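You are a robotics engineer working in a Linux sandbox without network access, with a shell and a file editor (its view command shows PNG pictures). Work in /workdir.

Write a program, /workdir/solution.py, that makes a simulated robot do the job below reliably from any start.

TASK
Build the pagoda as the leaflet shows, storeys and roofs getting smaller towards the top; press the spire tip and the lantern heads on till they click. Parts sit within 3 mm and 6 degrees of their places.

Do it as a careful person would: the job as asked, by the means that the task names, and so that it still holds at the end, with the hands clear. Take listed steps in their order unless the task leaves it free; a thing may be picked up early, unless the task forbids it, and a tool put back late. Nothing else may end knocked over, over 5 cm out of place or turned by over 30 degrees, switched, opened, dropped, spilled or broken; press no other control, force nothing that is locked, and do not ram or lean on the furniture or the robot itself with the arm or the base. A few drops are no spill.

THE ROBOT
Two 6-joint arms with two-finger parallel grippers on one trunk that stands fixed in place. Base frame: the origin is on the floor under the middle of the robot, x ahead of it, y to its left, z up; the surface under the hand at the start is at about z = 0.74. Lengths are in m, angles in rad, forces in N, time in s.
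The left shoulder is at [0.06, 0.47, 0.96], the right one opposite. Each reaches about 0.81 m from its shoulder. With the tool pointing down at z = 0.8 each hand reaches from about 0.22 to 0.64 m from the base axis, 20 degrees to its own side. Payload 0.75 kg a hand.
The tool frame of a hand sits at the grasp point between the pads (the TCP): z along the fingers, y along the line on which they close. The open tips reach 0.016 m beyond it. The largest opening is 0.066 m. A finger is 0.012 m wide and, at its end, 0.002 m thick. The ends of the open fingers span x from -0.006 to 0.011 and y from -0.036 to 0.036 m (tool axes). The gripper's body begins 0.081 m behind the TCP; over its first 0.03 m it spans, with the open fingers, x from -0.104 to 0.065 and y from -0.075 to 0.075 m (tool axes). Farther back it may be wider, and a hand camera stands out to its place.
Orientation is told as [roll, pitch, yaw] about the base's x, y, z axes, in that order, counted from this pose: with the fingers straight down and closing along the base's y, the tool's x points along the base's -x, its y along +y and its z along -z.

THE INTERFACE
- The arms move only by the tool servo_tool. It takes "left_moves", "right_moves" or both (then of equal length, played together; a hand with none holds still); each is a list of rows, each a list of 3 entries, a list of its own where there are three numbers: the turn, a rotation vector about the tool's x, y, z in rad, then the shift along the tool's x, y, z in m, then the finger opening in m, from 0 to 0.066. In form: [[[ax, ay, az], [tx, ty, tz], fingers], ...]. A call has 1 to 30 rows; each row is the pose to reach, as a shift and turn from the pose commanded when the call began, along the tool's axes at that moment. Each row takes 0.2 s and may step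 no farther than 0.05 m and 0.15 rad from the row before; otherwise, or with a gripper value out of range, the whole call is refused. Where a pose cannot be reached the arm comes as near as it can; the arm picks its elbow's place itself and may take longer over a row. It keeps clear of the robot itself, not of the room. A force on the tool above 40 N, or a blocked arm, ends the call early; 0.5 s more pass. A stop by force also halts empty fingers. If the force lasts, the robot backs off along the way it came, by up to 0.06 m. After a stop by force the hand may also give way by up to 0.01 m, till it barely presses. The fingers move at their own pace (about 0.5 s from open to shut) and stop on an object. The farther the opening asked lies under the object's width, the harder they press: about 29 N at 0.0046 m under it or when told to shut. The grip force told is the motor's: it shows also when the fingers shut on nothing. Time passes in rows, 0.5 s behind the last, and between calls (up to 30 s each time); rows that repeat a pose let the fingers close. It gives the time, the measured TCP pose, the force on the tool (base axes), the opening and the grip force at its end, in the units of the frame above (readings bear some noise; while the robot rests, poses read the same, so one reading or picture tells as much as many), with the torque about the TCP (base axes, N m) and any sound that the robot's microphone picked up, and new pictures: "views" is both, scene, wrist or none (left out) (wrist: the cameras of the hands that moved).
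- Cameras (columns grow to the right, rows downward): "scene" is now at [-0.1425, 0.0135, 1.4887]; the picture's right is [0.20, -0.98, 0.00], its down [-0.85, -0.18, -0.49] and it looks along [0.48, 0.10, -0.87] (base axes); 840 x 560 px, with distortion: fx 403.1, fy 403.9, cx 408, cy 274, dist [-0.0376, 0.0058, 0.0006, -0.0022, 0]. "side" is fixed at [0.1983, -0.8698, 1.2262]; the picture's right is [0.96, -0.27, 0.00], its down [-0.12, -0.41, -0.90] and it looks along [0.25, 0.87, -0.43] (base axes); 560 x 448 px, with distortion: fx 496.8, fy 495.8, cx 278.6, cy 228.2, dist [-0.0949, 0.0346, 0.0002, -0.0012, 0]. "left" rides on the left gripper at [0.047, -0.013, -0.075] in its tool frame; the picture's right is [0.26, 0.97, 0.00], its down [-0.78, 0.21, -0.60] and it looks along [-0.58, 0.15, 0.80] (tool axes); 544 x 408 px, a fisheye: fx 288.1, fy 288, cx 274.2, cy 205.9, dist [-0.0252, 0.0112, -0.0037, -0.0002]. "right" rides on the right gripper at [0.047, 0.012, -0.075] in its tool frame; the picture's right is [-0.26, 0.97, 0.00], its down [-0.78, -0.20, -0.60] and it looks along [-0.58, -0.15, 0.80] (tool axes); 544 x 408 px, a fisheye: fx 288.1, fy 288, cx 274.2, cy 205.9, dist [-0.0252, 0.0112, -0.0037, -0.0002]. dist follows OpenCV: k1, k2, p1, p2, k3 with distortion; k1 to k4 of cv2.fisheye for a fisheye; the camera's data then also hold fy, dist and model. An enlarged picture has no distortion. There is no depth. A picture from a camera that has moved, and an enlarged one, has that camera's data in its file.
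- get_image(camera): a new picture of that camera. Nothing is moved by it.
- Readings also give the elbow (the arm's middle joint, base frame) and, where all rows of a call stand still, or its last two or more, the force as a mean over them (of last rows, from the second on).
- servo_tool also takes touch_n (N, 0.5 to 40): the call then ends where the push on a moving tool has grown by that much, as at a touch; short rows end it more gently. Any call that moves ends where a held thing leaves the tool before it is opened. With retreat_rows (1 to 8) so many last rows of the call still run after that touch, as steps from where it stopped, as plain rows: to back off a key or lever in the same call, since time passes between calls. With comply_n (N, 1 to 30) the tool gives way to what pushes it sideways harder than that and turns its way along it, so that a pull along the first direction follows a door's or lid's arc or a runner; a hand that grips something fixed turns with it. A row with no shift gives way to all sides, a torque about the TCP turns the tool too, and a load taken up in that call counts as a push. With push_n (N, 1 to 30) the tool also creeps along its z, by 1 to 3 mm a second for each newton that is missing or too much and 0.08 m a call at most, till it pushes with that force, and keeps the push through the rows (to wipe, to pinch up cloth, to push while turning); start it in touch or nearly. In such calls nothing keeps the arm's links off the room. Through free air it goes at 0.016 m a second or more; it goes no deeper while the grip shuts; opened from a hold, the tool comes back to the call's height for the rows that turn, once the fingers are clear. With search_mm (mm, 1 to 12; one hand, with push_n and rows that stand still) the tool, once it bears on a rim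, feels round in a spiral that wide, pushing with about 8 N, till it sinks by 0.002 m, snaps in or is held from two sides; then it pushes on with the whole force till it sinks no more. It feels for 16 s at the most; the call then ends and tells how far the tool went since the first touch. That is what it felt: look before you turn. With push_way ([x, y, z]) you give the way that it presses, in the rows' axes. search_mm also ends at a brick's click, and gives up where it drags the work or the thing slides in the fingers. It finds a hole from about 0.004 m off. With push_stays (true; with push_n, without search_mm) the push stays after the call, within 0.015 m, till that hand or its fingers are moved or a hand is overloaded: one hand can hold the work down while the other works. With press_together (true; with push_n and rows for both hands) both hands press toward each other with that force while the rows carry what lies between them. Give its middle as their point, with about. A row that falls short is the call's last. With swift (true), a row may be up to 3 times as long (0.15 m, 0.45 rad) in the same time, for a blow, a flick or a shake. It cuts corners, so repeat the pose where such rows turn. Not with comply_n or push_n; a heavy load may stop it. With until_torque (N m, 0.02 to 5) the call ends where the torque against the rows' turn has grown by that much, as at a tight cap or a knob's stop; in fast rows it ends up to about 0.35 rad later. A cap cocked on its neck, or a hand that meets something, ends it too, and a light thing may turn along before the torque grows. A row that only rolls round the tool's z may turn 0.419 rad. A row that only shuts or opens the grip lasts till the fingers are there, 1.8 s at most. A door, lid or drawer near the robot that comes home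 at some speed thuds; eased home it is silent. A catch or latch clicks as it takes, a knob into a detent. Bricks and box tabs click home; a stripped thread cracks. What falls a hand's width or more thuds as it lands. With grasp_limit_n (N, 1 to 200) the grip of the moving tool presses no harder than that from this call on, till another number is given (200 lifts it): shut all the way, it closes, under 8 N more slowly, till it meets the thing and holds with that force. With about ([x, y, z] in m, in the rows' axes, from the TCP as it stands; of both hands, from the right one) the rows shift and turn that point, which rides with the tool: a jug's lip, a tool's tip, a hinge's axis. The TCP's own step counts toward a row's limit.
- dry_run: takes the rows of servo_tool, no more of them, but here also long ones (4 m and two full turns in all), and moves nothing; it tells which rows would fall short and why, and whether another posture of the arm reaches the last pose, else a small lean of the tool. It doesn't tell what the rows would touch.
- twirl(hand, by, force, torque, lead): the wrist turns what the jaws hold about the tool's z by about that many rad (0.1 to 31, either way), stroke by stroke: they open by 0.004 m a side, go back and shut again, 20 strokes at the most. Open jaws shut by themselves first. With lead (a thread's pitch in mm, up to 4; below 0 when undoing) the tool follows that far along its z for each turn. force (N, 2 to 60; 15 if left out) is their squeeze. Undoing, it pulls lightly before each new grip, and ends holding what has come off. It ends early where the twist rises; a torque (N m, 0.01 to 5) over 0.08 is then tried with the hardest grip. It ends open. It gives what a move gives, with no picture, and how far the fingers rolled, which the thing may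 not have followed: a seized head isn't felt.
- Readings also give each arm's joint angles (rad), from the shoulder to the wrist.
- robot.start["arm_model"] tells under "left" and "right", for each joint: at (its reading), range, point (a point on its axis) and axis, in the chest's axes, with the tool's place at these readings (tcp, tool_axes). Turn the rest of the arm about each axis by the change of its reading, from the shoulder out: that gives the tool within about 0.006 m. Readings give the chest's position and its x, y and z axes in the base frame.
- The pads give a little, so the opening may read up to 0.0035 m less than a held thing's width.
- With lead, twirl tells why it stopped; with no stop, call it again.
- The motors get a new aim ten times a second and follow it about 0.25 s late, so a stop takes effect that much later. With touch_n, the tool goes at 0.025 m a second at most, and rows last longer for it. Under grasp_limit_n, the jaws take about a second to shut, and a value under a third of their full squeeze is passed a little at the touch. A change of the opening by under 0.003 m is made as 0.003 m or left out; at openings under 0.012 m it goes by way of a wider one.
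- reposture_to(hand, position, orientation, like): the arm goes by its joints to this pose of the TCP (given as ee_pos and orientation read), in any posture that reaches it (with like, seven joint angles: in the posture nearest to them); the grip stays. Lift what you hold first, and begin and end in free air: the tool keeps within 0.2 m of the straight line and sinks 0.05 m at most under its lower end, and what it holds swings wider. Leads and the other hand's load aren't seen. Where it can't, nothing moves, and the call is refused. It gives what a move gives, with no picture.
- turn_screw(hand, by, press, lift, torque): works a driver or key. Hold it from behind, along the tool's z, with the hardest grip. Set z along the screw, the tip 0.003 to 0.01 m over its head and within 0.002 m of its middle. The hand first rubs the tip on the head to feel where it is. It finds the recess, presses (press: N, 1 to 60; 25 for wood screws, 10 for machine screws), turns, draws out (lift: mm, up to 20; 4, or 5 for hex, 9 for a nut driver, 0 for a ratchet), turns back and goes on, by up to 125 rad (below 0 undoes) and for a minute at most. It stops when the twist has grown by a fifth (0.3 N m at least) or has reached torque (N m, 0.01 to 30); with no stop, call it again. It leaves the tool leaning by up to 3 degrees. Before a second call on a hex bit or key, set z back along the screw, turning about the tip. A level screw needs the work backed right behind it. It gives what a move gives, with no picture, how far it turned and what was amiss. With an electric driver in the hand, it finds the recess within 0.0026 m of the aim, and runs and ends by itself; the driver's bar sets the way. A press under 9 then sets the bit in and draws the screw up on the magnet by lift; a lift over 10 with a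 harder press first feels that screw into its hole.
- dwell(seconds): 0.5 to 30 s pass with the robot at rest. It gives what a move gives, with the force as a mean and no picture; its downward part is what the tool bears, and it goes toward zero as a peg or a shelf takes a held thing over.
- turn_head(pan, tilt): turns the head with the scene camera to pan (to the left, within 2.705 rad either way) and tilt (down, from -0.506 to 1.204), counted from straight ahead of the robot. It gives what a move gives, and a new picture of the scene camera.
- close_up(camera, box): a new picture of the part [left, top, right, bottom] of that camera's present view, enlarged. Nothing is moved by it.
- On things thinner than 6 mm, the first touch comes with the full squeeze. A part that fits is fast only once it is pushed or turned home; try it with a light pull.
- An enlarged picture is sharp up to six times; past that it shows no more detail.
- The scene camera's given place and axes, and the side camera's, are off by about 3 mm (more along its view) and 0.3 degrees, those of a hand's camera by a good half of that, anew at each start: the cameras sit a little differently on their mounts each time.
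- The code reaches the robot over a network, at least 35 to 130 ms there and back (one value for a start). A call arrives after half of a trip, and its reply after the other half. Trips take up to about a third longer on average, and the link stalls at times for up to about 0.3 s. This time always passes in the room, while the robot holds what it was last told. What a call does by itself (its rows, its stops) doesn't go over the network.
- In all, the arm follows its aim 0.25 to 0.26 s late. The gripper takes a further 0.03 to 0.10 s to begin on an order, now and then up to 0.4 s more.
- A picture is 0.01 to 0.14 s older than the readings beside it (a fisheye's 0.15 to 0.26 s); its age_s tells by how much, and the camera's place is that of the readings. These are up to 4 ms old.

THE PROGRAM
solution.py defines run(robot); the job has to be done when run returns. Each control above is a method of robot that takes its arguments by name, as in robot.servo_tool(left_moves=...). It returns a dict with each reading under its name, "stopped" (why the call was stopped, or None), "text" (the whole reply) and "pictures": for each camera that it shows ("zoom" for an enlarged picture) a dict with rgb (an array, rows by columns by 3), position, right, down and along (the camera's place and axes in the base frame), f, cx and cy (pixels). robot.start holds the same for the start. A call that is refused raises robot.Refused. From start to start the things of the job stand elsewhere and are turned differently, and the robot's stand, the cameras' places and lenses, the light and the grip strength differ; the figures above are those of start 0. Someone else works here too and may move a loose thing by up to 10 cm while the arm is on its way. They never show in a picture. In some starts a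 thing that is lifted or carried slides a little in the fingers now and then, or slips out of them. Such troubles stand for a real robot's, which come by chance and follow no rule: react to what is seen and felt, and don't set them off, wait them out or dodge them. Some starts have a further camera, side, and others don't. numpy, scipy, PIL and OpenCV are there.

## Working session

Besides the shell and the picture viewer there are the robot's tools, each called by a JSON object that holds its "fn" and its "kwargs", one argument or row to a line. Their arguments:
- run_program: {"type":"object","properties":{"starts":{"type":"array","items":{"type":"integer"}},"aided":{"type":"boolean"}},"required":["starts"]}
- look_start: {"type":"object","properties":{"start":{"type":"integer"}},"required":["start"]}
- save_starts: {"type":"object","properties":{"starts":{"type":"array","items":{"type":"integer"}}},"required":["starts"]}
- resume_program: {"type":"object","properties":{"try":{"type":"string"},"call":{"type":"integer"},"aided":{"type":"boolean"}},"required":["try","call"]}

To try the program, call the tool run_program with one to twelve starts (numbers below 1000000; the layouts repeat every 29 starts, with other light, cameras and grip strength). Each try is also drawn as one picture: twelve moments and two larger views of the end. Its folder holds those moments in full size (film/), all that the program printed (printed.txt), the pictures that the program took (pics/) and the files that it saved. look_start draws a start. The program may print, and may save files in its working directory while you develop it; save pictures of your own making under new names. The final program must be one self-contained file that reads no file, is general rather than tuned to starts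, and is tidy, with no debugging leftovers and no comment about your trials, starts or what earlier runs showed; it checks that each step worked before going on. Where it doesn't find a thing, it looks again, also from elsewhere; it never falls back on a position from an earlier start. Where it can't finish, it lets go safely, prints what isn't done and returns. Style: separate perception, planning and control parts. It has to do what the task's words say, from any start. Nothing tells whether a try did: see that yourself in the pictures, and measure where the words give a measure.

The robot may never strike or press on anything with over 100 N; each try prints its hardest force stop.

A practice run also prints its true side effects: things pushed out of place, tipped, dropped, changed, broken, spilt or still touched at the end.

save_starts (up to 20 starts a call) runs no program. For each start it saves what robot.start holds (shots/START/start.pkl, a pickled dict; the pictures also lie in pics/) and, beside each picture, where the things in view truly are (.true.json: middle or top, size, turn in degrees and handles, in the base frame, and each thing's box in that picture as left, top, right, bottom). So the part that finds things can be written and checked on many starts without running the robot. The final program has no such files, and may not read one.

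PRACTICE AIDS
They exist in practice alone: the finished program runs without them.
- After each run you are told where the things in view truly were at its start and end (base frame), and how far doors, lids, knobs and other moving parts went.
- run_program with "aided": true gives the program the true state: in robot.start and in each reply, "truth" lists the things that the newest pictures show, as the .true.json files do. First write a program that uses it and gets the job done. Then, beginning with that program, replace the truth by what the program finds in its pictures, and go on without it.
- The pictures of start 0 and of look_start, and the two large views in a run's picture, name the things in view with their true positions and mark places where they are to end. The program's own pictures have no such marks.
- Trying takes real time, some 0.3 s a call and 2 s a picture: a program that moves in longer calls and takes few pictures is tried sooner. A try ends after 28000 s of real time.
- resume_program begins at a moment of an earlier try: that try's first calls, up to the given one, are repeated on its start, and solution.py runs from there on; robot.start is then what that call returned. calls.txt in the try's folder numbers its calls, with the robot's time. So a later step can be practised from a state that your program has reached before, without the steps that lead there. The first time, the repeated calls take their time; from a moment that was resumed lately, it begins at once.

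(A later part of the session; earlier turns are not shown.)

{"fn": "run_program", "kwargs": {
  "starts": [60,63,72,74,78,80,86]
}}

```text
start 60: the program ran to its end; ended at 1578 s after 991 calls; force stops 0; side effects: none; picture: runs/035_start60/film.png
truly, at the start (base frame, m): pagoda base middle [0.417, 0.104, 0.76], turned -88.0 degrees; stone stairs middle [0.4, -0.108, 0.761], turned 5.0 degrees; first storey middle [0.55, -0.22, 0.758], turned -90.0 degrees; first roof middle [0.555, 0.327, 0.762], turned -99.0 degrees; second storey middle [0.475, -0.05, 0.758], turned -90.0 degrees; second roof middle [0.407, 0.286, 0.762], turned 95.0 degrees; third storey middle [0.509, -0.132, 0.758], turned 72.0 degrees; third roof middle [0.592, 0.471, 0.762], turned -157.0 degrees; fourth storey middle [0.55, -0.05, 0.758], turned -90.0 degrees; fourth roof middle [0.343, 0.458, 0.762], turned -90.0 degrees; fifth storey middle [0.689, -0.179, 0.752], turned 113.0 degrees; fifth roof middle [0.436, 0.497, 0.765], turned 90.0 degrees; spire middle [0.475, -0.225, 0.777], turned -90.0 degrees; spire ring middle [0.351, -0.1, 0.752], turned 120.0 degrees; spire ring middle [0.407, -0.049, 0.752], turned 92.0 degrees; spire ring middle [0.374, -0.298, 0.746], turned -72.0 degrees
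truly, at the end (base frame, m): pagoda base middle [0.418, 0.105, 0.76], turned -89.0 degrees; stone stairs middle [0.387, 0.104, 0.761], turned -88.0 degrees; first storey middle [0.443, 0.106, 0.784], turned -89.0 degrees; first roof middle [0.442, 0.105, 0.804], turned -89.0 degrees; second storey middle [0.442, 0.106, 0.821], turned 1.0 degrees; second roof middle [0.442, 0.106, 0.842], turned 91.0 degrees; third storey middle [0.442, 0.106, 0.859], turned -89.0 degrees; third roof middle [0.442, 0.106, 0.879], turned -89.0 degrees; fourth storey middle [0.442, 0.106, 0.896], turned 91.0 degrees; fourth roof middle [0.442, 0.106, 0.916], turned 1.0 degrees; fifth storey middle [0.442, 0.105, 0.933], turned -89.0 degrees; fifth roof middle [0.442, 0.105, 0.956], turned -179.0 degrees; spire middle [0.442, 0.105, 0.99], turned -134.0 degrees; spire ring middle [0.442, 0.105, 0.993], turned -175.0 degrees; spire ring middle [0.442, 0.105, 1.005], turned 99.0 degrees; spire ring middle [0.442, 0.105, 0.981], turned -51.0 degrees
The pagoda is built.
calls 991 looks 174 real 2224s cpu 227s

start 63: the program ran to its end; ended at 1801 s after 1044 calls; force stops 0; side effects: none; picture: runs/035_start63/film.png
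truly, at the start (base frame, m): pagoda base middle [0.454, 0.11, 0.76], turned -92.0 degrees; stone stairs middle [0.453, -0.306, 0.755], turned -25.0 degrees; first storey middle [0.55, -0.22, 0.758], turned -90.0 degrees; first roof middle [0.557, 0.312, 0.762], turned -90.0 degrees; second storey middle [0.411, -0.045, 0.758], turned 114.0 degrees; second roof middle [0.393, 0.305, 0.762], turned -28.0 degrees; third storey middle [0.475, -0.135, 0.758], turned -90.0 degrees; third roof middle [0.567, 0.458, 0.762], turned -90.0 degrees; fourth storey middle [0.556, -0.067, 0.758], turned 129.0 degrees; fourth roof middle [0.343, 0.458, 0.762], turned -90.0 degrees; fifth storey middle [0.692, -0.192, 0.752], turned 69.0 degrees; fifth roof middle [0.453, 0.458, 0.765], turned -90.0 degrees; spire middle [0.475, -0.225, 0.777], turned -90.0 degrees; spire ring middle [0.333, -0.057, 0.752], turned -113.0 degrees; spire ring middle [0.277, -0.309, 0.746], turned -133.0 degrees; spire ring middle [0.398, -0.285, 0.746], turned -88.0 degrees
truly, at the end (base frame, m): pagoda base middle [0.455, 0.11, 0.76], turned -91.0 degrees; stone stairs middle [0.424, 0.111, 0.761], turned -92.0 degrees; first storey middle [0.479, 0.109, 0.784], turned 89.0 degrees; first roof middle [0.48, 0.109, 0.804], turned -91.0 degrees; second storey middle [0.48, 0.109, 0.821], turned 179.0 degrees; second roof middle [0.48, 0.109, 0.842], turned 89.0 degrees; third storey middle [0.48, 0.109, 0.859], turned 178.0 degrees; third roof middle [0.481, 0.109, 0.879], turned -92.0 degrees; fourth storey middle [0.48, 0.109, 0.896], turned -92.0 degrees; fourth roof middle [0.48, 0.109, 0.916], turned -1.0 degrees; fifth storey middle [0.48, 0.109, 0.933], turned 179.0 degrees; fifth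 roof middle [0.48, 0.109, 0.956], turned -1.0 degrees; spire middle [0.48, 0.109, 0.99], turned -121.0 degrees; spire ring middle [0.479, 0.108, 1.005], turned -88.0 degrees; spire ring middle [0.479, 0.109, 0.981], turned -61.0 degrees; spire ring middle [0.479, 0.108, 0.993], turned -67.0 degrees
Trouble: the stairs isn't as it was.
The pagoda is built.
calls 1044 looks 186 real 2509s cpu 271s

start 72: the simulator could not run this start; take another

start 74: the program ran to its end; ended at 1960 s after 1163 calls; force stops 0; side effects: none; picture: runs/035_start74/film.png
truly, at the start (base frame, m): pagoda base middle [0.515, 0.087, 0.76], turned -91.0 degrees; stone stairs middle [0.385, -0.092, 0.761], turned -93.0 degrees; first storey middle [0.597, -0.272, 0.758], turned -93.0 degrees; first roof middle [0.602, 0.26, 0.762], turned -90.0 degrees; second storey middle [0.53, -0.099, 0.758], turned -93.0 degrees; second roof middle [0.421, 0.27, 0.762], turned 72.0 degrees; third storey middle [0.526, -0.184, 0.758], turned -93.0 degrees; third roof middle [0.612, 0.406, 0.762], turned -90.0 degrees; fourth storey middle [0.605, -0.102, 0.758], turned -93.0 degrees; fourth roof middle [0.369, 0.442, 0.762], turned 76.0 degrees; fifth storey middle [0.588, -0.183, 0.758], turned -95.0 degrees; fifth roof middle [0.498, 0.406, 0.765], turned -90.0 degrees; spire middle [0.522, -0.274, 0.777], turned -93.0 degrees; spire ring middle [0.357, -0.219, 0.752], turned 86.0 degrees; spire ring middle [0.443, -0.133, 0.752], turned 32.0 degrees; spire ring middle [0.45, -0.205, 0.752], turned -93.0 degrees
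truly, at the end (base frame, m): pagoda base middle [0.514, 0.088, 0.76], turned -91.0 degrees; stone stairs middle [0.484, 0.088, 0.761], turned -91.0 degrees; first storey middle [0.539, 0.087, 0.784], turned 179.0 degrees; first roof middle [0.539, 0.088, 0.804], turned -91.0 degrees; second storey middle [0.54, 0.088, 0.821], turned -91.0 degrees; second roof middle [0.539, 0.088, 0.842], turned -91.0 degrees; third storey middle [0.54, 0.088, 0.859], turned -91.0 degrees; third roof middle [0.54, 0.088, 0.879], turned -1.0 degrees; fourth storey middle [0.54, 0.088, 0.896], turned -91.0 degrees; fourth roof middle [0.541, 0.089, 0.916], turned -91.0 degrees; fifth storey middle [0.54, 0.089, 0.933], turned -91.0 degrees; fifth roof middle [0.54, 0.088, 0.956], turned 179.0 degrees; spire middle [0.54, 0.088, 0.99], turned -131.0 degrees; spire ring middle [0.54, 0.088, 0.981], turned -97.0 degrees; spire ring middle [0.54, 0.089, 1.005], turned 39.0 degrees; spire ring middle [0.54, 0.088, 0.993], turned 83.0 degrees
The pagoda is built.
calls 1163 looks 192 real 2786s cpu 312s

start 78: the program ran to its end; ended at 1777 s after 1092 calls; force stops 0; side effects: none; picture: runs/035_start78/film.png
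truly, at the start (base frame, m): pagoda base middle [0.473, 0.06, 0.76], turned -175.0 degrees; stone stairs middle [0.395, -0.093, 0.761], turned 120.0 degrees; first storey middle [0.718, -0.211, 0.752], turned -140.0 degrees; first roof middle [0.565, 0.252, 0.762], turned -90.0 degrees; second storey middle [0.453, -0.092, 0.758], turned -176.0 degrees; second roof middle [0.426, 0.248, 0.762], turned -90.0 degrees; third storey middle [0.475, -0.185, 0.758], turned -90.0 degrees; third roof middle [0.597, 0.41, 0.762], turned -12.0 degrees; fourth storey middle [0.55, -0.1, 0.758], turned -90.0 degrees; fourth roof middle [0.351, 0.398, 0.762], turned -90.0 degrees; fifth storey middle [0.574, -0.253, 0.758], turned 3.0 degrees; fifth roof middle [0.461, 0.398, 0.765], turned -90.0 degrees; spire middle [0.475, -0.275, 0.777], turned -90.0 degrees; spire ring middle [0.3, -0.281, 0.752], turned 16.0 degrees; spire ring middle [0.365, -0.169, 0.752], turned -135.0 degrees; spire ring middle [0.471, -0.353, 0.746], turned -129.0 degrees
truly, at the end (base frame, m): pagoda base middle [0.473, 0.06, 0.76], turned -175.0 degrees; stone stairs middle [0.471, 0.09, 0.761], turned -175.0 degrees; first storey middle [0.476, 0.036, 0.784], turned -85.0 degrees; first roof middle [0.476, 0.036, 0.804], turned -85.0 degrees; second storey middle [0.476, 0.036, 0.821], turned -175.0 degrees; second roof middle [0.477, 0.036, 0.842], turned 95.0 degrees; third storey middle [0.477, 0.037, 0.859], turned 6.0 degrees; third roof middle [0.476, 0.037, 0.879], turned -175.0 degrees; fourth storey middle [0.476, 0.037, 0.896], turned -175.0 degrees; fourth roof middle [0.476, 0.037, 0.916], turned 5.0 degrees; fifth storey middle [0.476, 0.037, 0.933], turned 5.0 degrees; fifth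 roof middle [0.476, 0.037, 0.956], turned 5.0 degrees; spire middle [0.476, 0.036, 0.99], turned 62.0 degrees; spire ring middle [0.475, 0.036, 1.005], turned -30.0 degrees; spire ring middle [0.476, 0.037, 0.981], turned -36.0 degrees; spire ring middle [0.476, 0.037, 0.993], turned 165.0 degrees
Trouble: the left arm was stopped: stopped in row 7 (left hand): the held thing left the tool; the commanded pose is now the measured one.
The pagoda is built.
calls 1092 looks 179 real 2711s cpu 248s

start 80: the program ran to its end; ended at 1677 s after 1030 calls; force stops 0; side effects: none; picture: runs/035_start80/film.png
truly, at the start (base frame, m): pagoda base middle [0.435, 0.161, 0.76], turned -92.0 degrees; stone stairs middle [0.314, -0.249, 0.755], turned -176.0 degrees; first storey middle [0.55, -0.165, 0.758], turned -91.0 degrees; first roof middle [0.563, 0.348, 0.762], turned -92.0 degrees; second storey middle [0.478, 0.007, 0.758], turned -91.0 degrees; second roof middle [0.424, 0.351, 0.762], turned -92.0 degrees; third storey middle [0.476, -0.078, 0.758], turned -91.0 degrees; third roof middle [0.579, 0.494, 0.762], turned -92.0 degrees; fourth storey middle [0.553, 0.005, 0.758], turned -91.0 degrees; fourth roof middle [0.354, 0.483, 0.762], turned -168.0 degrees; fifth storey middle [0.572, -0.066, 0.758], turned -35.0 degrees; fifth roof middle [0.465, 0.499, 0.765], turned -92.0 degrees; spire middle [0.475, -0.168, 0.777], turned -91.0 degrees; spire ring middle [0.396, -0.263, 0.746], turned -95.0 degrees; spire ring middle [0.42, -0.006, 0.752], turned 151.0 degrees; spire ring middle [0.393, -0.09, 0.752], turned -139.0 degrees
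truly, at the end (base frame, m): pagoda base middle [0.435, 0.161, 0.76], turned -92.0 degrees; stone stairs middle [0.404, 0.162, 0.761], turned -92.0 degrees; first storey middle [0.46, 0.16, 0.784], turned 88.0 degrees; first roof middle [0.46, 0.16, 0.804], turned -92.0 degrees; second storey middle [0.46, 0.16, 0.821], turned 178.0 degrees; second roof middle [0.461, 0.16, 0.842], turned 178.0 degrees; third storey middle [0.461, 0.16, 0.859], turned 88.0 degrees; third roof middle [0.461, 0.161, 0.879], turned -92.0 degrees; fourth storey middle [0.461, 0.161, 0.896], turned 88.0 degrees; fourth roof middle [0.461, 0.161, 0.916], turned 88.0 degrees; fifth storey middle [0.461, 0.161, 0.933], turned 88.0 degrees; fifth roof middle [0.46, 0.16, 0.956], turned 178.0 degrees; spire middle [0.46, 0.16, 0.99], turned 9.0 degrees; spire ring middle [0.459, 0.159, 1.005], turned -69.0 degrees; spire ring middle [0.46, 0.16, 0.981], turned -175.0 degrees; spire ring middle [0.459, 0.16, 0.993], turned -101.0 degrees
The pagoda is built.
calls 1030 looks 179 real 2466s cpu 245s

start 86: the program ran to its end; ended at 1915 s after 1236 calls; force stops 0; side effects: none; picture: runs/035_start86/film.png
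truly, at the start (base frame, m): pagoda base middle [0.499, 0.06, 0.76], turned 177.0 degrees; stone stairs middle [0.363, -0.193, 0.761], turned 172.0 degrees; first storey middle [0.6, -0.27, 0.758], turned -90.0 degrees; first roof middle [0.607, 0.262, 0.762], turned -90.0 degrees; second storey middle [0.525, -0.1, 0.758], turned -90.0 degrees; second roof middle [0.473, 0.28, 0.762], turned 7.0 degrees; third storey middle [0.515, -0.165, 0.758], turned -93.0 degrees; third roof middle [0.633, 0.409, 0.762], turned -146.0 degrees; fourth storey middle [0.601, -0.158, 0.758], turned 123.0 degrees; fourth roof middle [0.372, 0.482, 0.757], turned 88.0 degrees; fifth storey middle [0.689, -0.224, 0.752], turned 106.0 degrees; fifth roof middle [0.493, 0.495, 0.759], turned 102.0 degrees; spire middle [0.525, -0.275, 0.777], turned -90.0 degrees; spire ring middle [0.45, -0.1, 0.752], turned -90.0 degrees; spire ring middle [0.464, -0.171, 0.752], turned -91.0 degrees; spire ring middle [0.502, -0.232, 0.752], turned 51.0 degrees
truly, at the end (base frame, m): pagoda base middle [0.499, 0.059, 0.76], turned 177.0 degrees; stone stairs middle [0.5, 0.09, 0.761], turned 177.0 degrees; first storey middle [0.498, 0.035, 0.784], turned -93.0 degrees; first roof middle [0.498, 0.035, 0.804], turned -3.0 degrees; second storey middle [0.498, 0.034, 0.821], turned -93.0 degrees; second roof middle [0.498, 0.034, 0.842], turned -93.0 degrees; third storey middle [0.498, 0.035, 0.859], turned 87.0 degrees; third roof middle [0.498, 0.035, 0.879], turned -93.0 degrees; fourth storey middle [0.498, 0.035, 0.896], turned 177.0 degrees; fourth roof middle [0.498, 0.035, 0.916], turned -3.0 degrees; fifth storey middle [0.498, 0.034, 0.933], turned 87.0 degrees; fifth roof middle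 [0.498, 0.035, 0.956], turned -3.0 degrees; spire middle [0.498, 0.035, 0.99], turned -145.0 degrees; spire ring middle [0.499, 0.035, 1.005], turned -158.0 degrees; spire ring middle [0.498, 0.035, 0.981], turned -160.0 degrees; spire ring middle [0.498, 0.035, 0.993], turned -39.0 degrees
Trouble: the head 2 isn't as it was.
Trouble: the head 2 leans.
Trouble: the head 2 leans.
The pagoda is built.
calls 1236 looks 208 real 2825s cpu 237s
```

```bash
cd /workdir; ls runs | tail -20; cat mk.sh; cat dev/lg.sh; wc -l src/*
```

```text
033_start4
034_start29
034_start31
034_start32
034_start34
034_start42
034_start43
034_start45
034_start46
034_start47
034_start48
034_start49
034_start57
035_start60
035_start63
035_start72
035_start74
035_start78
035_start80
035_start86
#!/bin/bash
# mk.sh final | mk.sh [settings]
cd /workdir; cat src/s[0-9]_*.py > solution.py
if [ "$1" != final ]; then cat dev/debug.py >> solution.py; echo "RESUME=None; SKIP=None; STOP_AT=None; MAX_RECOVER=25" >> solution.py; echo "$1" >> solution.py; fi
python -c "import ast;ast.parse(open('/workdir/solution.py').read())"
#!/bin/bash
# lg.sh run [width] [regex]
grep -v -e "look[0-9]* " -e "REPLY None ..stops so" /workdir/runs/$1/log.txt | grep -E "${3:-.}" | cut -c1-${2:-300}
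   119 src/s0_geometry.py
   311 src/s1_models.py
   312 src/s2_perception.py
   481 src/s3_world.py
   412 src/s4_planning.py
   239 src/s5_control.py
   419 src/s6_job.py
  2293 total
```

```bash
cd /workdir; ls runs/035_start86 | grep -v -e look -e state | head -30; ls runs/035_start72; ls runs/035_start86/film; for n in 60 63 74 78 80 86; do echo == $n; cat runs/035_start$n/printed.txt | cut -c1-200 | tail -20; done
```

```text
calls.pkl
calls.txt
film
film.png
log.txt
pics
printed.txt
solution.py
log.txt
look1.pkl
look10.pkl
look100.pkl
look101.pkl
look102.pkl
look103.pkl
look104.pkl
look105.pkl
look106.pkl
look107.pkl
look108.pkl
look109.pkl
look11.pkl
look110.pkl
look111.pkl
look112.pkl
look113.pkl
look114.pkl
look115.pkl
look116.pkl
look117.pkl
look118.pkl
look119.pkl
look12.pkl
look120.pkl
look121.pkl
look122.pkl
look123.pkl
look124.pkl
look125.pkl
look126.pkl
look127.pkl
look128.pkl
look129.pkl
look13.pkl
look130.pkl
look131.pkl
look132.pkl
look133.pkl
look134.pkl
look135.pkl
look136.pkl
look137.pkl
look138.pkl
look139.pkl
look14.pkl
look140.pkl
look141.pkl
look142.pkl
look15.pkl
look16.pkl
look17.pkl
look18.pkl
look19.pkl
look2.pkl
look20.pkl
look21.pkl
look22.pkl
look23.pkl
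look24.pkl
look25.pkl
look26.pkl
look27.pkl
look28.pkl
look29.pkl
look3.pkl
look30.pkl
look31.pkl
look32.pkl
look33.pkl
look34.pkl
look35.pkl
look36.pkl
look37.pkl
look38.pkl
look39.pkl
look4.pkl
look40.pkl
look41.pkl
look42.pkl
look43.pkl
look44.pkl
look45.pkl
look46.pkl
look47.pkl
look48.pkl
look49.pkl
look5.pkl
look50.pkl
look51.pkl
look52.pkl
look53.pkl
look54.pkl
look55.pkl
look56.pkl
look57.pkl
look58.pkl
look59.pkl
look6.pkl
look60.pkl
look61.pkl
look62.pkl
look63.pkl
look64.pkl
look65.pkl
look66.pkl
look67.pkl
look68.pkl
look69.pkl
look7.pkl
look70.pkl
look71.pkl
look72.pkl
look73.pkl
look74.pkl
look75.pkl
look76.pkl
look77.pkl
look78.pkl
look79.pkl
look8.pkl
look80.pkl
look81.pkl
look82.pkl
look83.pkl
look84.pkl
look85.pkl
look86.pkl
look87.pkl
look88.pkl
look89.pkl
look9.pkl
look90.pkl
look91.pkl
look92.pkl
look93.pkl
look94.pkl
look95.pkl
look96.pkl
look97.pkl
look98.pkl
look99.pkl
pics
printed.txt
solution.py
state101.pkl
state120.pkl
state13.pkl
state134.pkl
state157.pkl
state169.pkl
state196.pkl
state231.pkl
state241.pkl
state275.pkl
state288.pkl
state30.pkl
state300.pkl
state313.pkl
state342.pkl
state380.pkl
state383.pkl
state393.pkl
state405.pkl
state418.pkl
state433.pkl
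state448.pkl
state459.pkl
state474.pkl
state487.pkl
state505.pkl
state516.pkl
state533.pkl
state547.pkl
state55.pkl
state561.pkl
state574.pkl
state591.pkl
state605.pkl
state625.pkl
state639.pkl
state651.pkl
state661.pkl
state674.pkl
state695.pkl
state708.pkl
state72.pkl
state730.pkl
state742.pkl
state758.pkl
state771.pkl
state795.pkl
state806.pkl
state824.pkl
state85.pkl
00_0s.png
01_78s.png
02_130s.png
03_185s.png
04_294s.png
05_454s.png
06_695s.png
07_910s.png
08_1124s.png
09_1314s.png
10_1631s.png
11_1915s.png
== 60
The pagoda is built.
calls 991 looks 174 real 2224s cpu 227s
== 63
Trouble: the stairs isn't as it was.
The pagoda is built.
calls 1044 looks 186 real 2509s cpu 271s
== 74
The pagoda is built.
calls 1163 looks 192 real 2786s cpu 312s
== 78
Trouble: the left arm was stopped: stopped in row 7 (left hand): the held thing left the tool; the commanded pose is now the measured one.
The pagoda is built.
calls 1092 looks 179 real 2711s cpu 248s
== 80
The pagoda is built.
calls 1030 looks 179 real 2466s cpu 245s
== 86
Trouble: the head 2 isn't as it was.
Trouble: the head 2 leans.
Trouble: the head 2 leans.
The pagoda is built.
calls 1236 looks 208 real 2825s cpu 237s
```

```bash
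cd /workdir; cat src/s6_job.py
```

```text
# ======================================================================================================
# The job
# ======================================================================================================

EVERYTHING = sum(SEARCH_ORDER, ())
MOST_FAILURES, MOST_TURNS = 9, 32
ENGAGED = 0.0073  # at this height above its seat, a part that clicks is past the chamfer of its pin


def leeway(kind, across, upright):
    """How exactly a part is to be placed, along and about the base's axes."""
    return np.array([across * MM, across * MM, upright * MM, DEG, DEG, (4 if kind.folds == ROUND else 0.5) * DEG])


class Builder:
    """Works through the leaflet: finds each part, brings it to its seat, and checks that it sits."""

    def __init__(self, robot):
        self.rig = Rig(robot)
        self.world, self.arms, self.steps = self.rig.world, self.rig.arms, leaflet_steps()
        self.failures, self.turns = Counter(), Counter()
        self.tried, self.waiting = set(), {}
        self.unsure, self.regrip, self.skew = False, False, 0.0

    def build(self):
        self.attempt(self.begin)
        while self.next_step():
            while step := self.next_step():
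                self.turns[step.part] += 1
                if not self.attempt(self.advance, step):
                    self.failures[step.part] += 1
                    self.regrip = True
                if self.unsure or self.rig.thudded:
                    self.attempt(self.recover)
            self.attempt(self.recover)

    def attempt(self, action, *arguments):
        try:
            action(*arguments)
        except Trouble as trouble:
            print(f"Trouble: {trouble}.")
            self.unsure = True
            return False
        return True

    def next_step(self):
        """The first step that is neither done, nor given up, nor behind one that was."""
        blocked = set()
        for step in self.steps:
            if step.part not in self.world.seated:
                if (self.failures[step.part] < MOST_FAILURES and self.turns[step.part] < MOST_TURNS
                        and step.below not in blocked):
                    return step
                blocked.add(step.part)
        return None

    def finish(self):
        """Lets go of what is still held, clears the hands away and tells how the job stands."""
        for side in SIDES:
            self.attempt(self.let_go, side)
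            self.attempt(self.park, side)
        undone = [step.part for step in self.steps if step.part not in self.world.seated]
        print("Not done: " + ", ".join(undone) + "." if undone else "The pagoda is built.")

    # ---- Looking ----

    def begin(self):
        for side in SIDES:
            self.world.calibrate(self.rig.views[side])
            self.arms[side].relax()
            self.park(side)
        picture = self.rig.call("turn_head", pan=0.15, tilt=0.9)["pictures"]["scene"]
        self.world.belief.local["scene"] = given_pose(picture)
        self.rig.views["scene"] = View("scene", picture)
        self.world.find_table(self.rig.views["scene"])
        self.world.detect(self.rig.views["scene"], ["base", "leaflet"])
        self.survey()

    def park(self, side):
        """Takes an arm out of the way; one that holds a part waits over the place it took it from."""
        goal = self.waiting[side] if self.world.held(side) else PARKED[side]
        if abs(self.world.joints(side) - goal).max() > 0.15:
            self.arms[side].travel(goal)

    def survey(self):
        """Checks all things in an enlarged picture of the table, and searches for those that have gone."""
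        world = self.world
        (near, right), (far, left) = world.table
        corners = np.array([[x, y, TABLE] for x in (near, min(far, near + 0.65)) for y in (right, left)])
        view = self.rig.close_up("scene", corners, 3, 2)
        if "base" in world.things and not world.observe(view, "base", doubtful=True):
            world.relocate_base(view)
        for _ in range(6):
            gone = self.forget(world.update(view)[1])
            for step in self.steps:
                if step.part in self.tried - world.things and {"base", step.below} <= world.things:
                    pin = mouth(world, step) if step.clicks else None
                    if world.suppose(view, step.part, raised(seat_pose(world, step), 0.003), pin):
                        self.judge(step)
            if not gone:
                break
        world.detect(view, EVERYTHING)
        self.unsure = self.rig.thudded = False

    def forget(self, missing):
        """Drops the missing things from the world, but none that is held or bears another."""
        bearing = {name for step in self.steps if self.world.mounted(step.part) for name in (step.support, step.below)}
        gone = missing - bearing - {"base"} - {self.world.held(side) for side in SIDES}
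        self.world.things -= gone
        self.world.seated -= gone
        return gone

    def recover(self):
        for side, arm in self.arms.items():
            name = self.world.held(side)
            arm.relax()
            if name and not self.holds(side, name):
                self.give_up_hold(arm, name)
            self.park(side)
        self.survey()

    def give_up_hold(self, arm, name):
        """A part has slipped. If the fingers have caught some end of it, they set it back; else they rise from it."""
        try:
            if self.world.opening[arm.side] > 0.002:
                self.set_back(arm, name)
        finally:
            self.world.belief.attach(name, None)
            self.world.things.remove(name)
            self.skew = 0.0
        arm.line(raised(arm.tool, HOVER))

    def search(self, step):
        """Looks for a part from above with the hands' cameras, on its seat as well as on the table."""
        world, name = self.world, step.part
        around = world.pose(name if name in world.belief.slot else "scene")[:3, 3]
        for side, tool in lookouts(world, around)[:12]:
            self.park(SIDES[side == "left"])
            self.arms[side].grip = 0.066
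            self.arms[side].travel(inverse(side, tool))
            view = self.rig.picture(side)
            world.update(view)
            world.detect(view, [name, "base"])
            if {name, "base"} <= world.things:
                return
        world.mirages.clear()
        self.failures[name] += 2
        raise Trouble(f"the {name} can't be found")

    def look(self, side, *needed):
        """Looks with a hand's camera. A needed part that lies otherwise than believed is taken in as it lies."""
        world, view = self.world, self.rig.picture(side)
        seen, missing = world.update(view, doubtful=needed)
        self.unsure |= any(world.loose(name) and name not in FIXTURES for name in missing)
        for name in sorted(set(needed) - seen):
            if world.loose(name) and name != "base" and not world.reconsider(view, name):
                world.dismiss(name)
            raise Trouble(f"the {name} isn't as it was")

    def look_closely(self, side, name, below, pin=None):
        """An enlarged look at a small part and at what lies under it. On a pin, the part may lean far over."""
        world, kind = self.world, kind_of(name)
        if kind.shape.radius < 0.035:
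            points = np.vstack([apply(raised(world.pose(name), -drop), kind.shape.corners) for drop in (0, below)])
            view = self.rig.close_up(side, points)
            world.update(view, doubtful={name} - world.seated)
            if kind.knob and pin is not None:
                world.reconsider(view, name, pin)

    def holds(self, side, name):
        return -0.004 < self.world.opening[side] - kind_of(name).width < 0.002 + 0.04 * abs(self.skew)

    # ---- Handling ----

    def advance(self, step):
        """Does the next thing that brings a part nearer to its seat."""
        world, name = self.world, step.part
        self.rig.task = name
        for side in SIDES:
            if world.held(side) not in (None, name):
                return self.let_go(side)
        if not {name, "base"} <= world.things:
            return self.search(step)
        if name in self.tried and step.clicks and world.loose(name) and self.on_pin(step):
            world.belief.attach(name, "base")
        if world.mounted(name):
            return self.press_home(step)
        route = plan(world, self.steps, step, wary=self.failures[name] > 0 if world.loose(name) else self.regrip)
        if route is None:
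            if world.loose(name):
                world.dismiss(name)
            raise Trouble(f"no grip brings the {name} to its seat")
        return self.follow(route)

    def follow(self, route):
        take, put, last = route.first_leg()
        self.park(SIDES[put.side == "left"])
        if take:
            return self.pick(route.name, take, route.skew)
        return self.mount(route.step, put) if last else self.put_down(route.name, put)

    def pick(self, name, hold, skew):
        world, arm, kind = self.world, self.arms[hold.side], kind_of(name)
        grip = invert(world.pose(name)) @ hold.pose @ hold.grip

        def tool(back):
            return world.pose(name) @ grip @ shift(z=-back)

        back = standoff(kind, grip)
        arm.grip = hold.opening
        arm.travel(inverse(arm.side, tool(back)))
        for _ in range(3):
            self.look(arm.side, name)
            if self.failures[name] and world.reconsider(self.rig.views[arm.side], name):
                return
            if norm(arm.error(tool(back), PINCH)[:3]) < 0.008:
                break
            arm.line(tool(back))
        above = back - 0.026
        arm.line(tool(above + 0.008))
        self.look(arm.side, name)
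        arm.approach(tool(above), PINCH, tool(0)[:3, 2], leeway(kind, 1.0, 2.0))
        for _ in range(3):
            arm.step(arm.reading_for(tool(0)))
            if (abs(arm.error(tool(0), PINCH)) < leeway(kind, 1.5, 1.2) * [1, 1, 1, 2, 2, 3]).all():
                break
        arm.relax()
        arm.fingers(*np.arange(hold.opening - 0.004, kind.width - 0.005, -0.004), 0, 0)
        self.skew = skew
        if not self.holds(arm.side, name):
            self.skew = 0.0
            arm.fingers(hold.opening)
            arm.line(tool(back))
            raise Trouble(f"the fingers didn't close on the {name}")
        world.grasp(arm.side, name, grip)
        self.rig.clicked.discard(name)
        self.regrip = bool(skew)
        self.waiting[arm.side] = inverse(arm.side, raised(arm.tool, HOVER))
        arm.line(raised(arm.tool, HOVER))
        if skew:
            world.belief.loosen(name, world.on_floor(name, 3, 3, 1, 2, 2, abs(skew) / DEG))
            self.look(arm.side, name)

    def release(self, arm, name, opening):
        grip, self.skew = invert(self.world.belief.local[name]), 0.0
        arm.relax()
        self.world.belief.attach(name, None)
        arm.fingers(*np.arange(self.world.opening[arm.side] + 0.001, opening, 0.004), opening)
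        arm.line(arm.tool @ shift(z=-standoff(kind_of(name), grip)), stride=0.006)

    def let_go(self, side):
        """Sets a held part down on a free place or, failing that, where it was taken from."""
        arm, name = self.arms[side], self.world.held(side)
        for step in self.steps:
            if step.part == name:
                route = Route(self.world, step, aside=True, wary=True)
                if not (route.legs and self.attempt(self.follow, route)) and self.world.held(side):
                    self.set_back(arm, name)

    def set_back(self, arm, name):
        self.park(arm.side)
        arm.lower(raised(arm.tool, -2 * HOVER), PINCH, TOUCH)
        self.release(arm, name, min(self.world.opening[arm.side] + 0.008, 0.066))

    def put_down(self, name, hold):
        world, arm = self.world, self.arms[hold.side]
        pose = hold.pose @ hold.grip @ world.belief.local[name]

        def tool(height):
            return raised(pose, height) @ invert(world.belief.local[name])

        arm.travel(inverse(arm.side, tool(HOVER)))
        if self.attempt(self.look, arm.side, name):
            arm.line(tool(0.007))
        arm.lower(tool(-0.008), PINCH, TOUCH)
        self.release(arm, name, hold.opening)
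        world.rest_on_floor(name)
        self.unsure |= self.regrip
        self.look(arm.side, name)

    def mount(self, step, hold):
        """Sets the held part into or onto its seat and lets go."""
        world, arm, name, kind = self.world, self.arms[hold.side], step.part, kind_of(step.part)
        turn, outward = hold.grip @ world.belief.local[name], -step.slant * world.pose("base")[:3, 1]

        def tool(height, aside=(0, 0)):
            way = np.r_[aside, height] + outward * max(0, height - step.depth - 0.002)
            return shift(*way) @ seat_pose(world, step) @ turn @ invert(world.belief.local[name])

        self.loosen_pin(step)
        hover = step.depth + 0.02
        arm.travel(inverse(arm.side, viewpoint(world, self.rig.views[arm.side], tool(hover), step)))
        self.look(arm.side, name, step.below)
        self.look_closely(arm.side, step.support, 0)
        arm.line(tool(hover), tool(step.depth + 0.01))
        self.tried.add(name)
        for attempt in range(8):
            self.look(arm.side, name)
            self.look_closely(arm.side, name, 0.02)
            if norm(arm.error(tool(0), PINCH)[3:]) > 20 * DEG:
                break
            foot, spiral = world.belief.local[name][:3, 3], np.array([np.cos(2.4 * attempt), np.sin(2.4 * attempt)])
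            lean, plumb = lean_offset(world, step), plumb_offset(world, step)
            aside = lean + 0.4 * plumb + 0.45 * MM * np.sqrt(attempt) * spiral
            if attempt and step.clicks:
                # A part that may be on its pin stays low: lifted farther, it would pull its support out.
                arm.step(arm.reading_for(tool(step.depth + 0.002, aside)))
            else:
                arm.approach(tool(step.depth + (0.0045 if step.clicks else 0.002), aside), foot,
                             -(UP + outward) / norm(UP + outward), leeway(kind, 0.4, 1))
            if step.clicks:
                inside = (arm.lower(tool(-0.004, aside), foot, 7, 0.003) < ENGAGED + 0.004
                          and self.push_on(arm, step, tool(MM, aside - lean), (0.85 - 0.035 * attempt) * PIN_INSIDE))
            elif inside := arm.lower(tool(step.depth - 0.0055, aside), foot, 7) < 0.0015:
                arm.lower(tool(0.0, aside - lean + 0.6 * plumb), foot, 7)
            if inside:
                self.release(arm, name, hold.opening)
                return self.check_seat(arm.side, step)
            arm.step(arm.reading_for(raised(arm.tool, 0.004 if step.clicks else 0.008)))
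        arm.line(raised(arm.tool, 0.02))
        raise Trouble(f"the {name} doesn't go on")

    def push_on(self, arm, step, goal, needed):
        """Pushes a held part onto its pin as hard as the grip allows. Tells whether the pin is as deep as needed."""
        world, name = self.world, step.part
        self.attempt(arm.press, goal, world.belief.local[name][:3, 3], SLIPPING)
        if name in self.rig.clicked:
            return True
        world.belief.loosen(name, world.in_hand(name, 1, 0.2, 1, 1, 3, 1))
        self.look_closely(arm.side, name, 0.01, mouth(world, step))
        return spot(invert(world.pose(name)), mouth(world, step))[2] > needed

    def check_seat(self, side, step):
        world, name = self.world, step.part
        world.belief.attach(name, "base")
        self.loosen_pin(step)
        if name in self.rig.clicked:
            world.belief.local[name] = invert(world.pose("base")) @ seat_pose(world, step)
        world.belief.loosen(name, spread(1, 1, 1 if name in self.rig.clicked else 2, 3, 3, 1))
        seen = world.update(self.rig.picture(side), doubtful=[name])[0]
        if name not in seen and not world.reconsider(self.rig.views[side], name):
            world.things.remove(name)
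            raise Trouble(f"the {name} isn't on its seat")
        self.look_closely(side, name, 0, mouth(world, step))
        self.judge(step)
        if not world.mounted(name):
            raise Trouble(f"the {name} doesn't sit right")

    def misfit(self, step):
        """How far a part is aside of and above its seat, and by what angle it leans."""
        pose = invert(seat_pose(self.world, step)) @ self.world.pose(step.part)
        return norm(pose[:2, 3]), pose[2, 3], np.arccos(min(pose[2, 2], 1))

    def on_pin(self, step):
        aside, height, tilt = self.misfit(step)
        return aside < 0.012 and -0.004 < height < step.depth + 0.001 and tilt < 45 * DEG

    def judge(self, step):
        """Takes a part as seated, as still to be pressed, or as one that has to be set in anew."""
        name, clicked, (aside, height, tilt) = step.part, step.part in self.rig.clicked, self.misfit(step)
        share = 0.75 if self.failures[name] < 2 else 1.0
        if (max(height / 0.004, tilt / (6 * DEG)) < share and aside < 0.003 * (share if step.clicks else 1)
                and (clicked or not step.clicks)):
            self.take_as_seated(step)
        elif not (step.clicks and self.on_pin(step)):
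            self.world.belief.attach(name, None)

    def take_as_seated(self, step):
        seat, quantum = seat_pose(self.world, step), 2 * np.pi / kind_of(step.part).folds
        turn = invert(seat) @ self.world.pose(step.part)
        yaw = round(np.arctan2(turn[1, 0], turn[0, 0]) / quantum) * quantum
        self.world.seat(step.part, step.support, seat @ spin(2, yaw))

    def loosen_pin(self, step):
        """A post or the spire may have come to lean any way within its play, and all that sits on it goes along."""
        for other in self.steps if kind_of(step.support).folds == ROUND else ():
            if other.part in self.world.seated and step.support in (other.part, other.support):
                self.take_as_seated(other)

    def press_home(self, step):
        """Takes the knob of a part on its pin between the fingers, which sets it straight, and presses on it."""
        world, name = self.world, step.part
        holds = pressing_holds(world, step)
        if not holds:
            raise Trouble(f"no hand can press on the {name}")
        hold = holds[self.failures[name] // 2 % len(holds)]
        arm = self.arms[hold.side]

        def tool(height):
            return raised(pressing_pose(world, step), height) @ hold.grip

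        self.park(SIDES[hold.side == "left"])
        arm.grip = hold.opening
        arm.travel(inverse(arm.side, tool(0.022)))
        self.look(arm.side, name)
        self.look_closely(arm.side, name, 0.01, mouth(world, step))
        arm.line(tool(0.009))
        point = spot(invert(hold.grip), (kind_of(name).knob + 1) * MM * UP)
        arm.approach(tool(0), point, -UP, leeway(kind_of(name), 0.6, 1))
        arm.relax()
        arm.fingers(0.016, 0.011, 0.0065, 0.0065)
        goal = shift(*seat_pose(world, step)[:3, 3] - 0.003 * UP) @ hold.grip
        along = np.cross(goal[:3, 1], UP)
        astray = (tool(0) - goal)[:3, 3] @ along
        self.attempt(arm.press, shift(*along * (astray - np.clip(astray, -MM, MM))) @ goal, point, HARDEST)
        arm.relax()
        arm.fingers(0.011, 0.015, hold.opening)
        arm.line(raised(arm.tool, 0.025), stride=0.006)
        self.check_seat(arm.side, step)
        if name not in world.seated:
            raise Trouble(f"the {name} " + ("leans" if name in self.rig.clicked else "didn't click"))


def run(robot):
    builder = Builder(robot)
    try:
        builder.build()
    finally:
        builder.finish()
```

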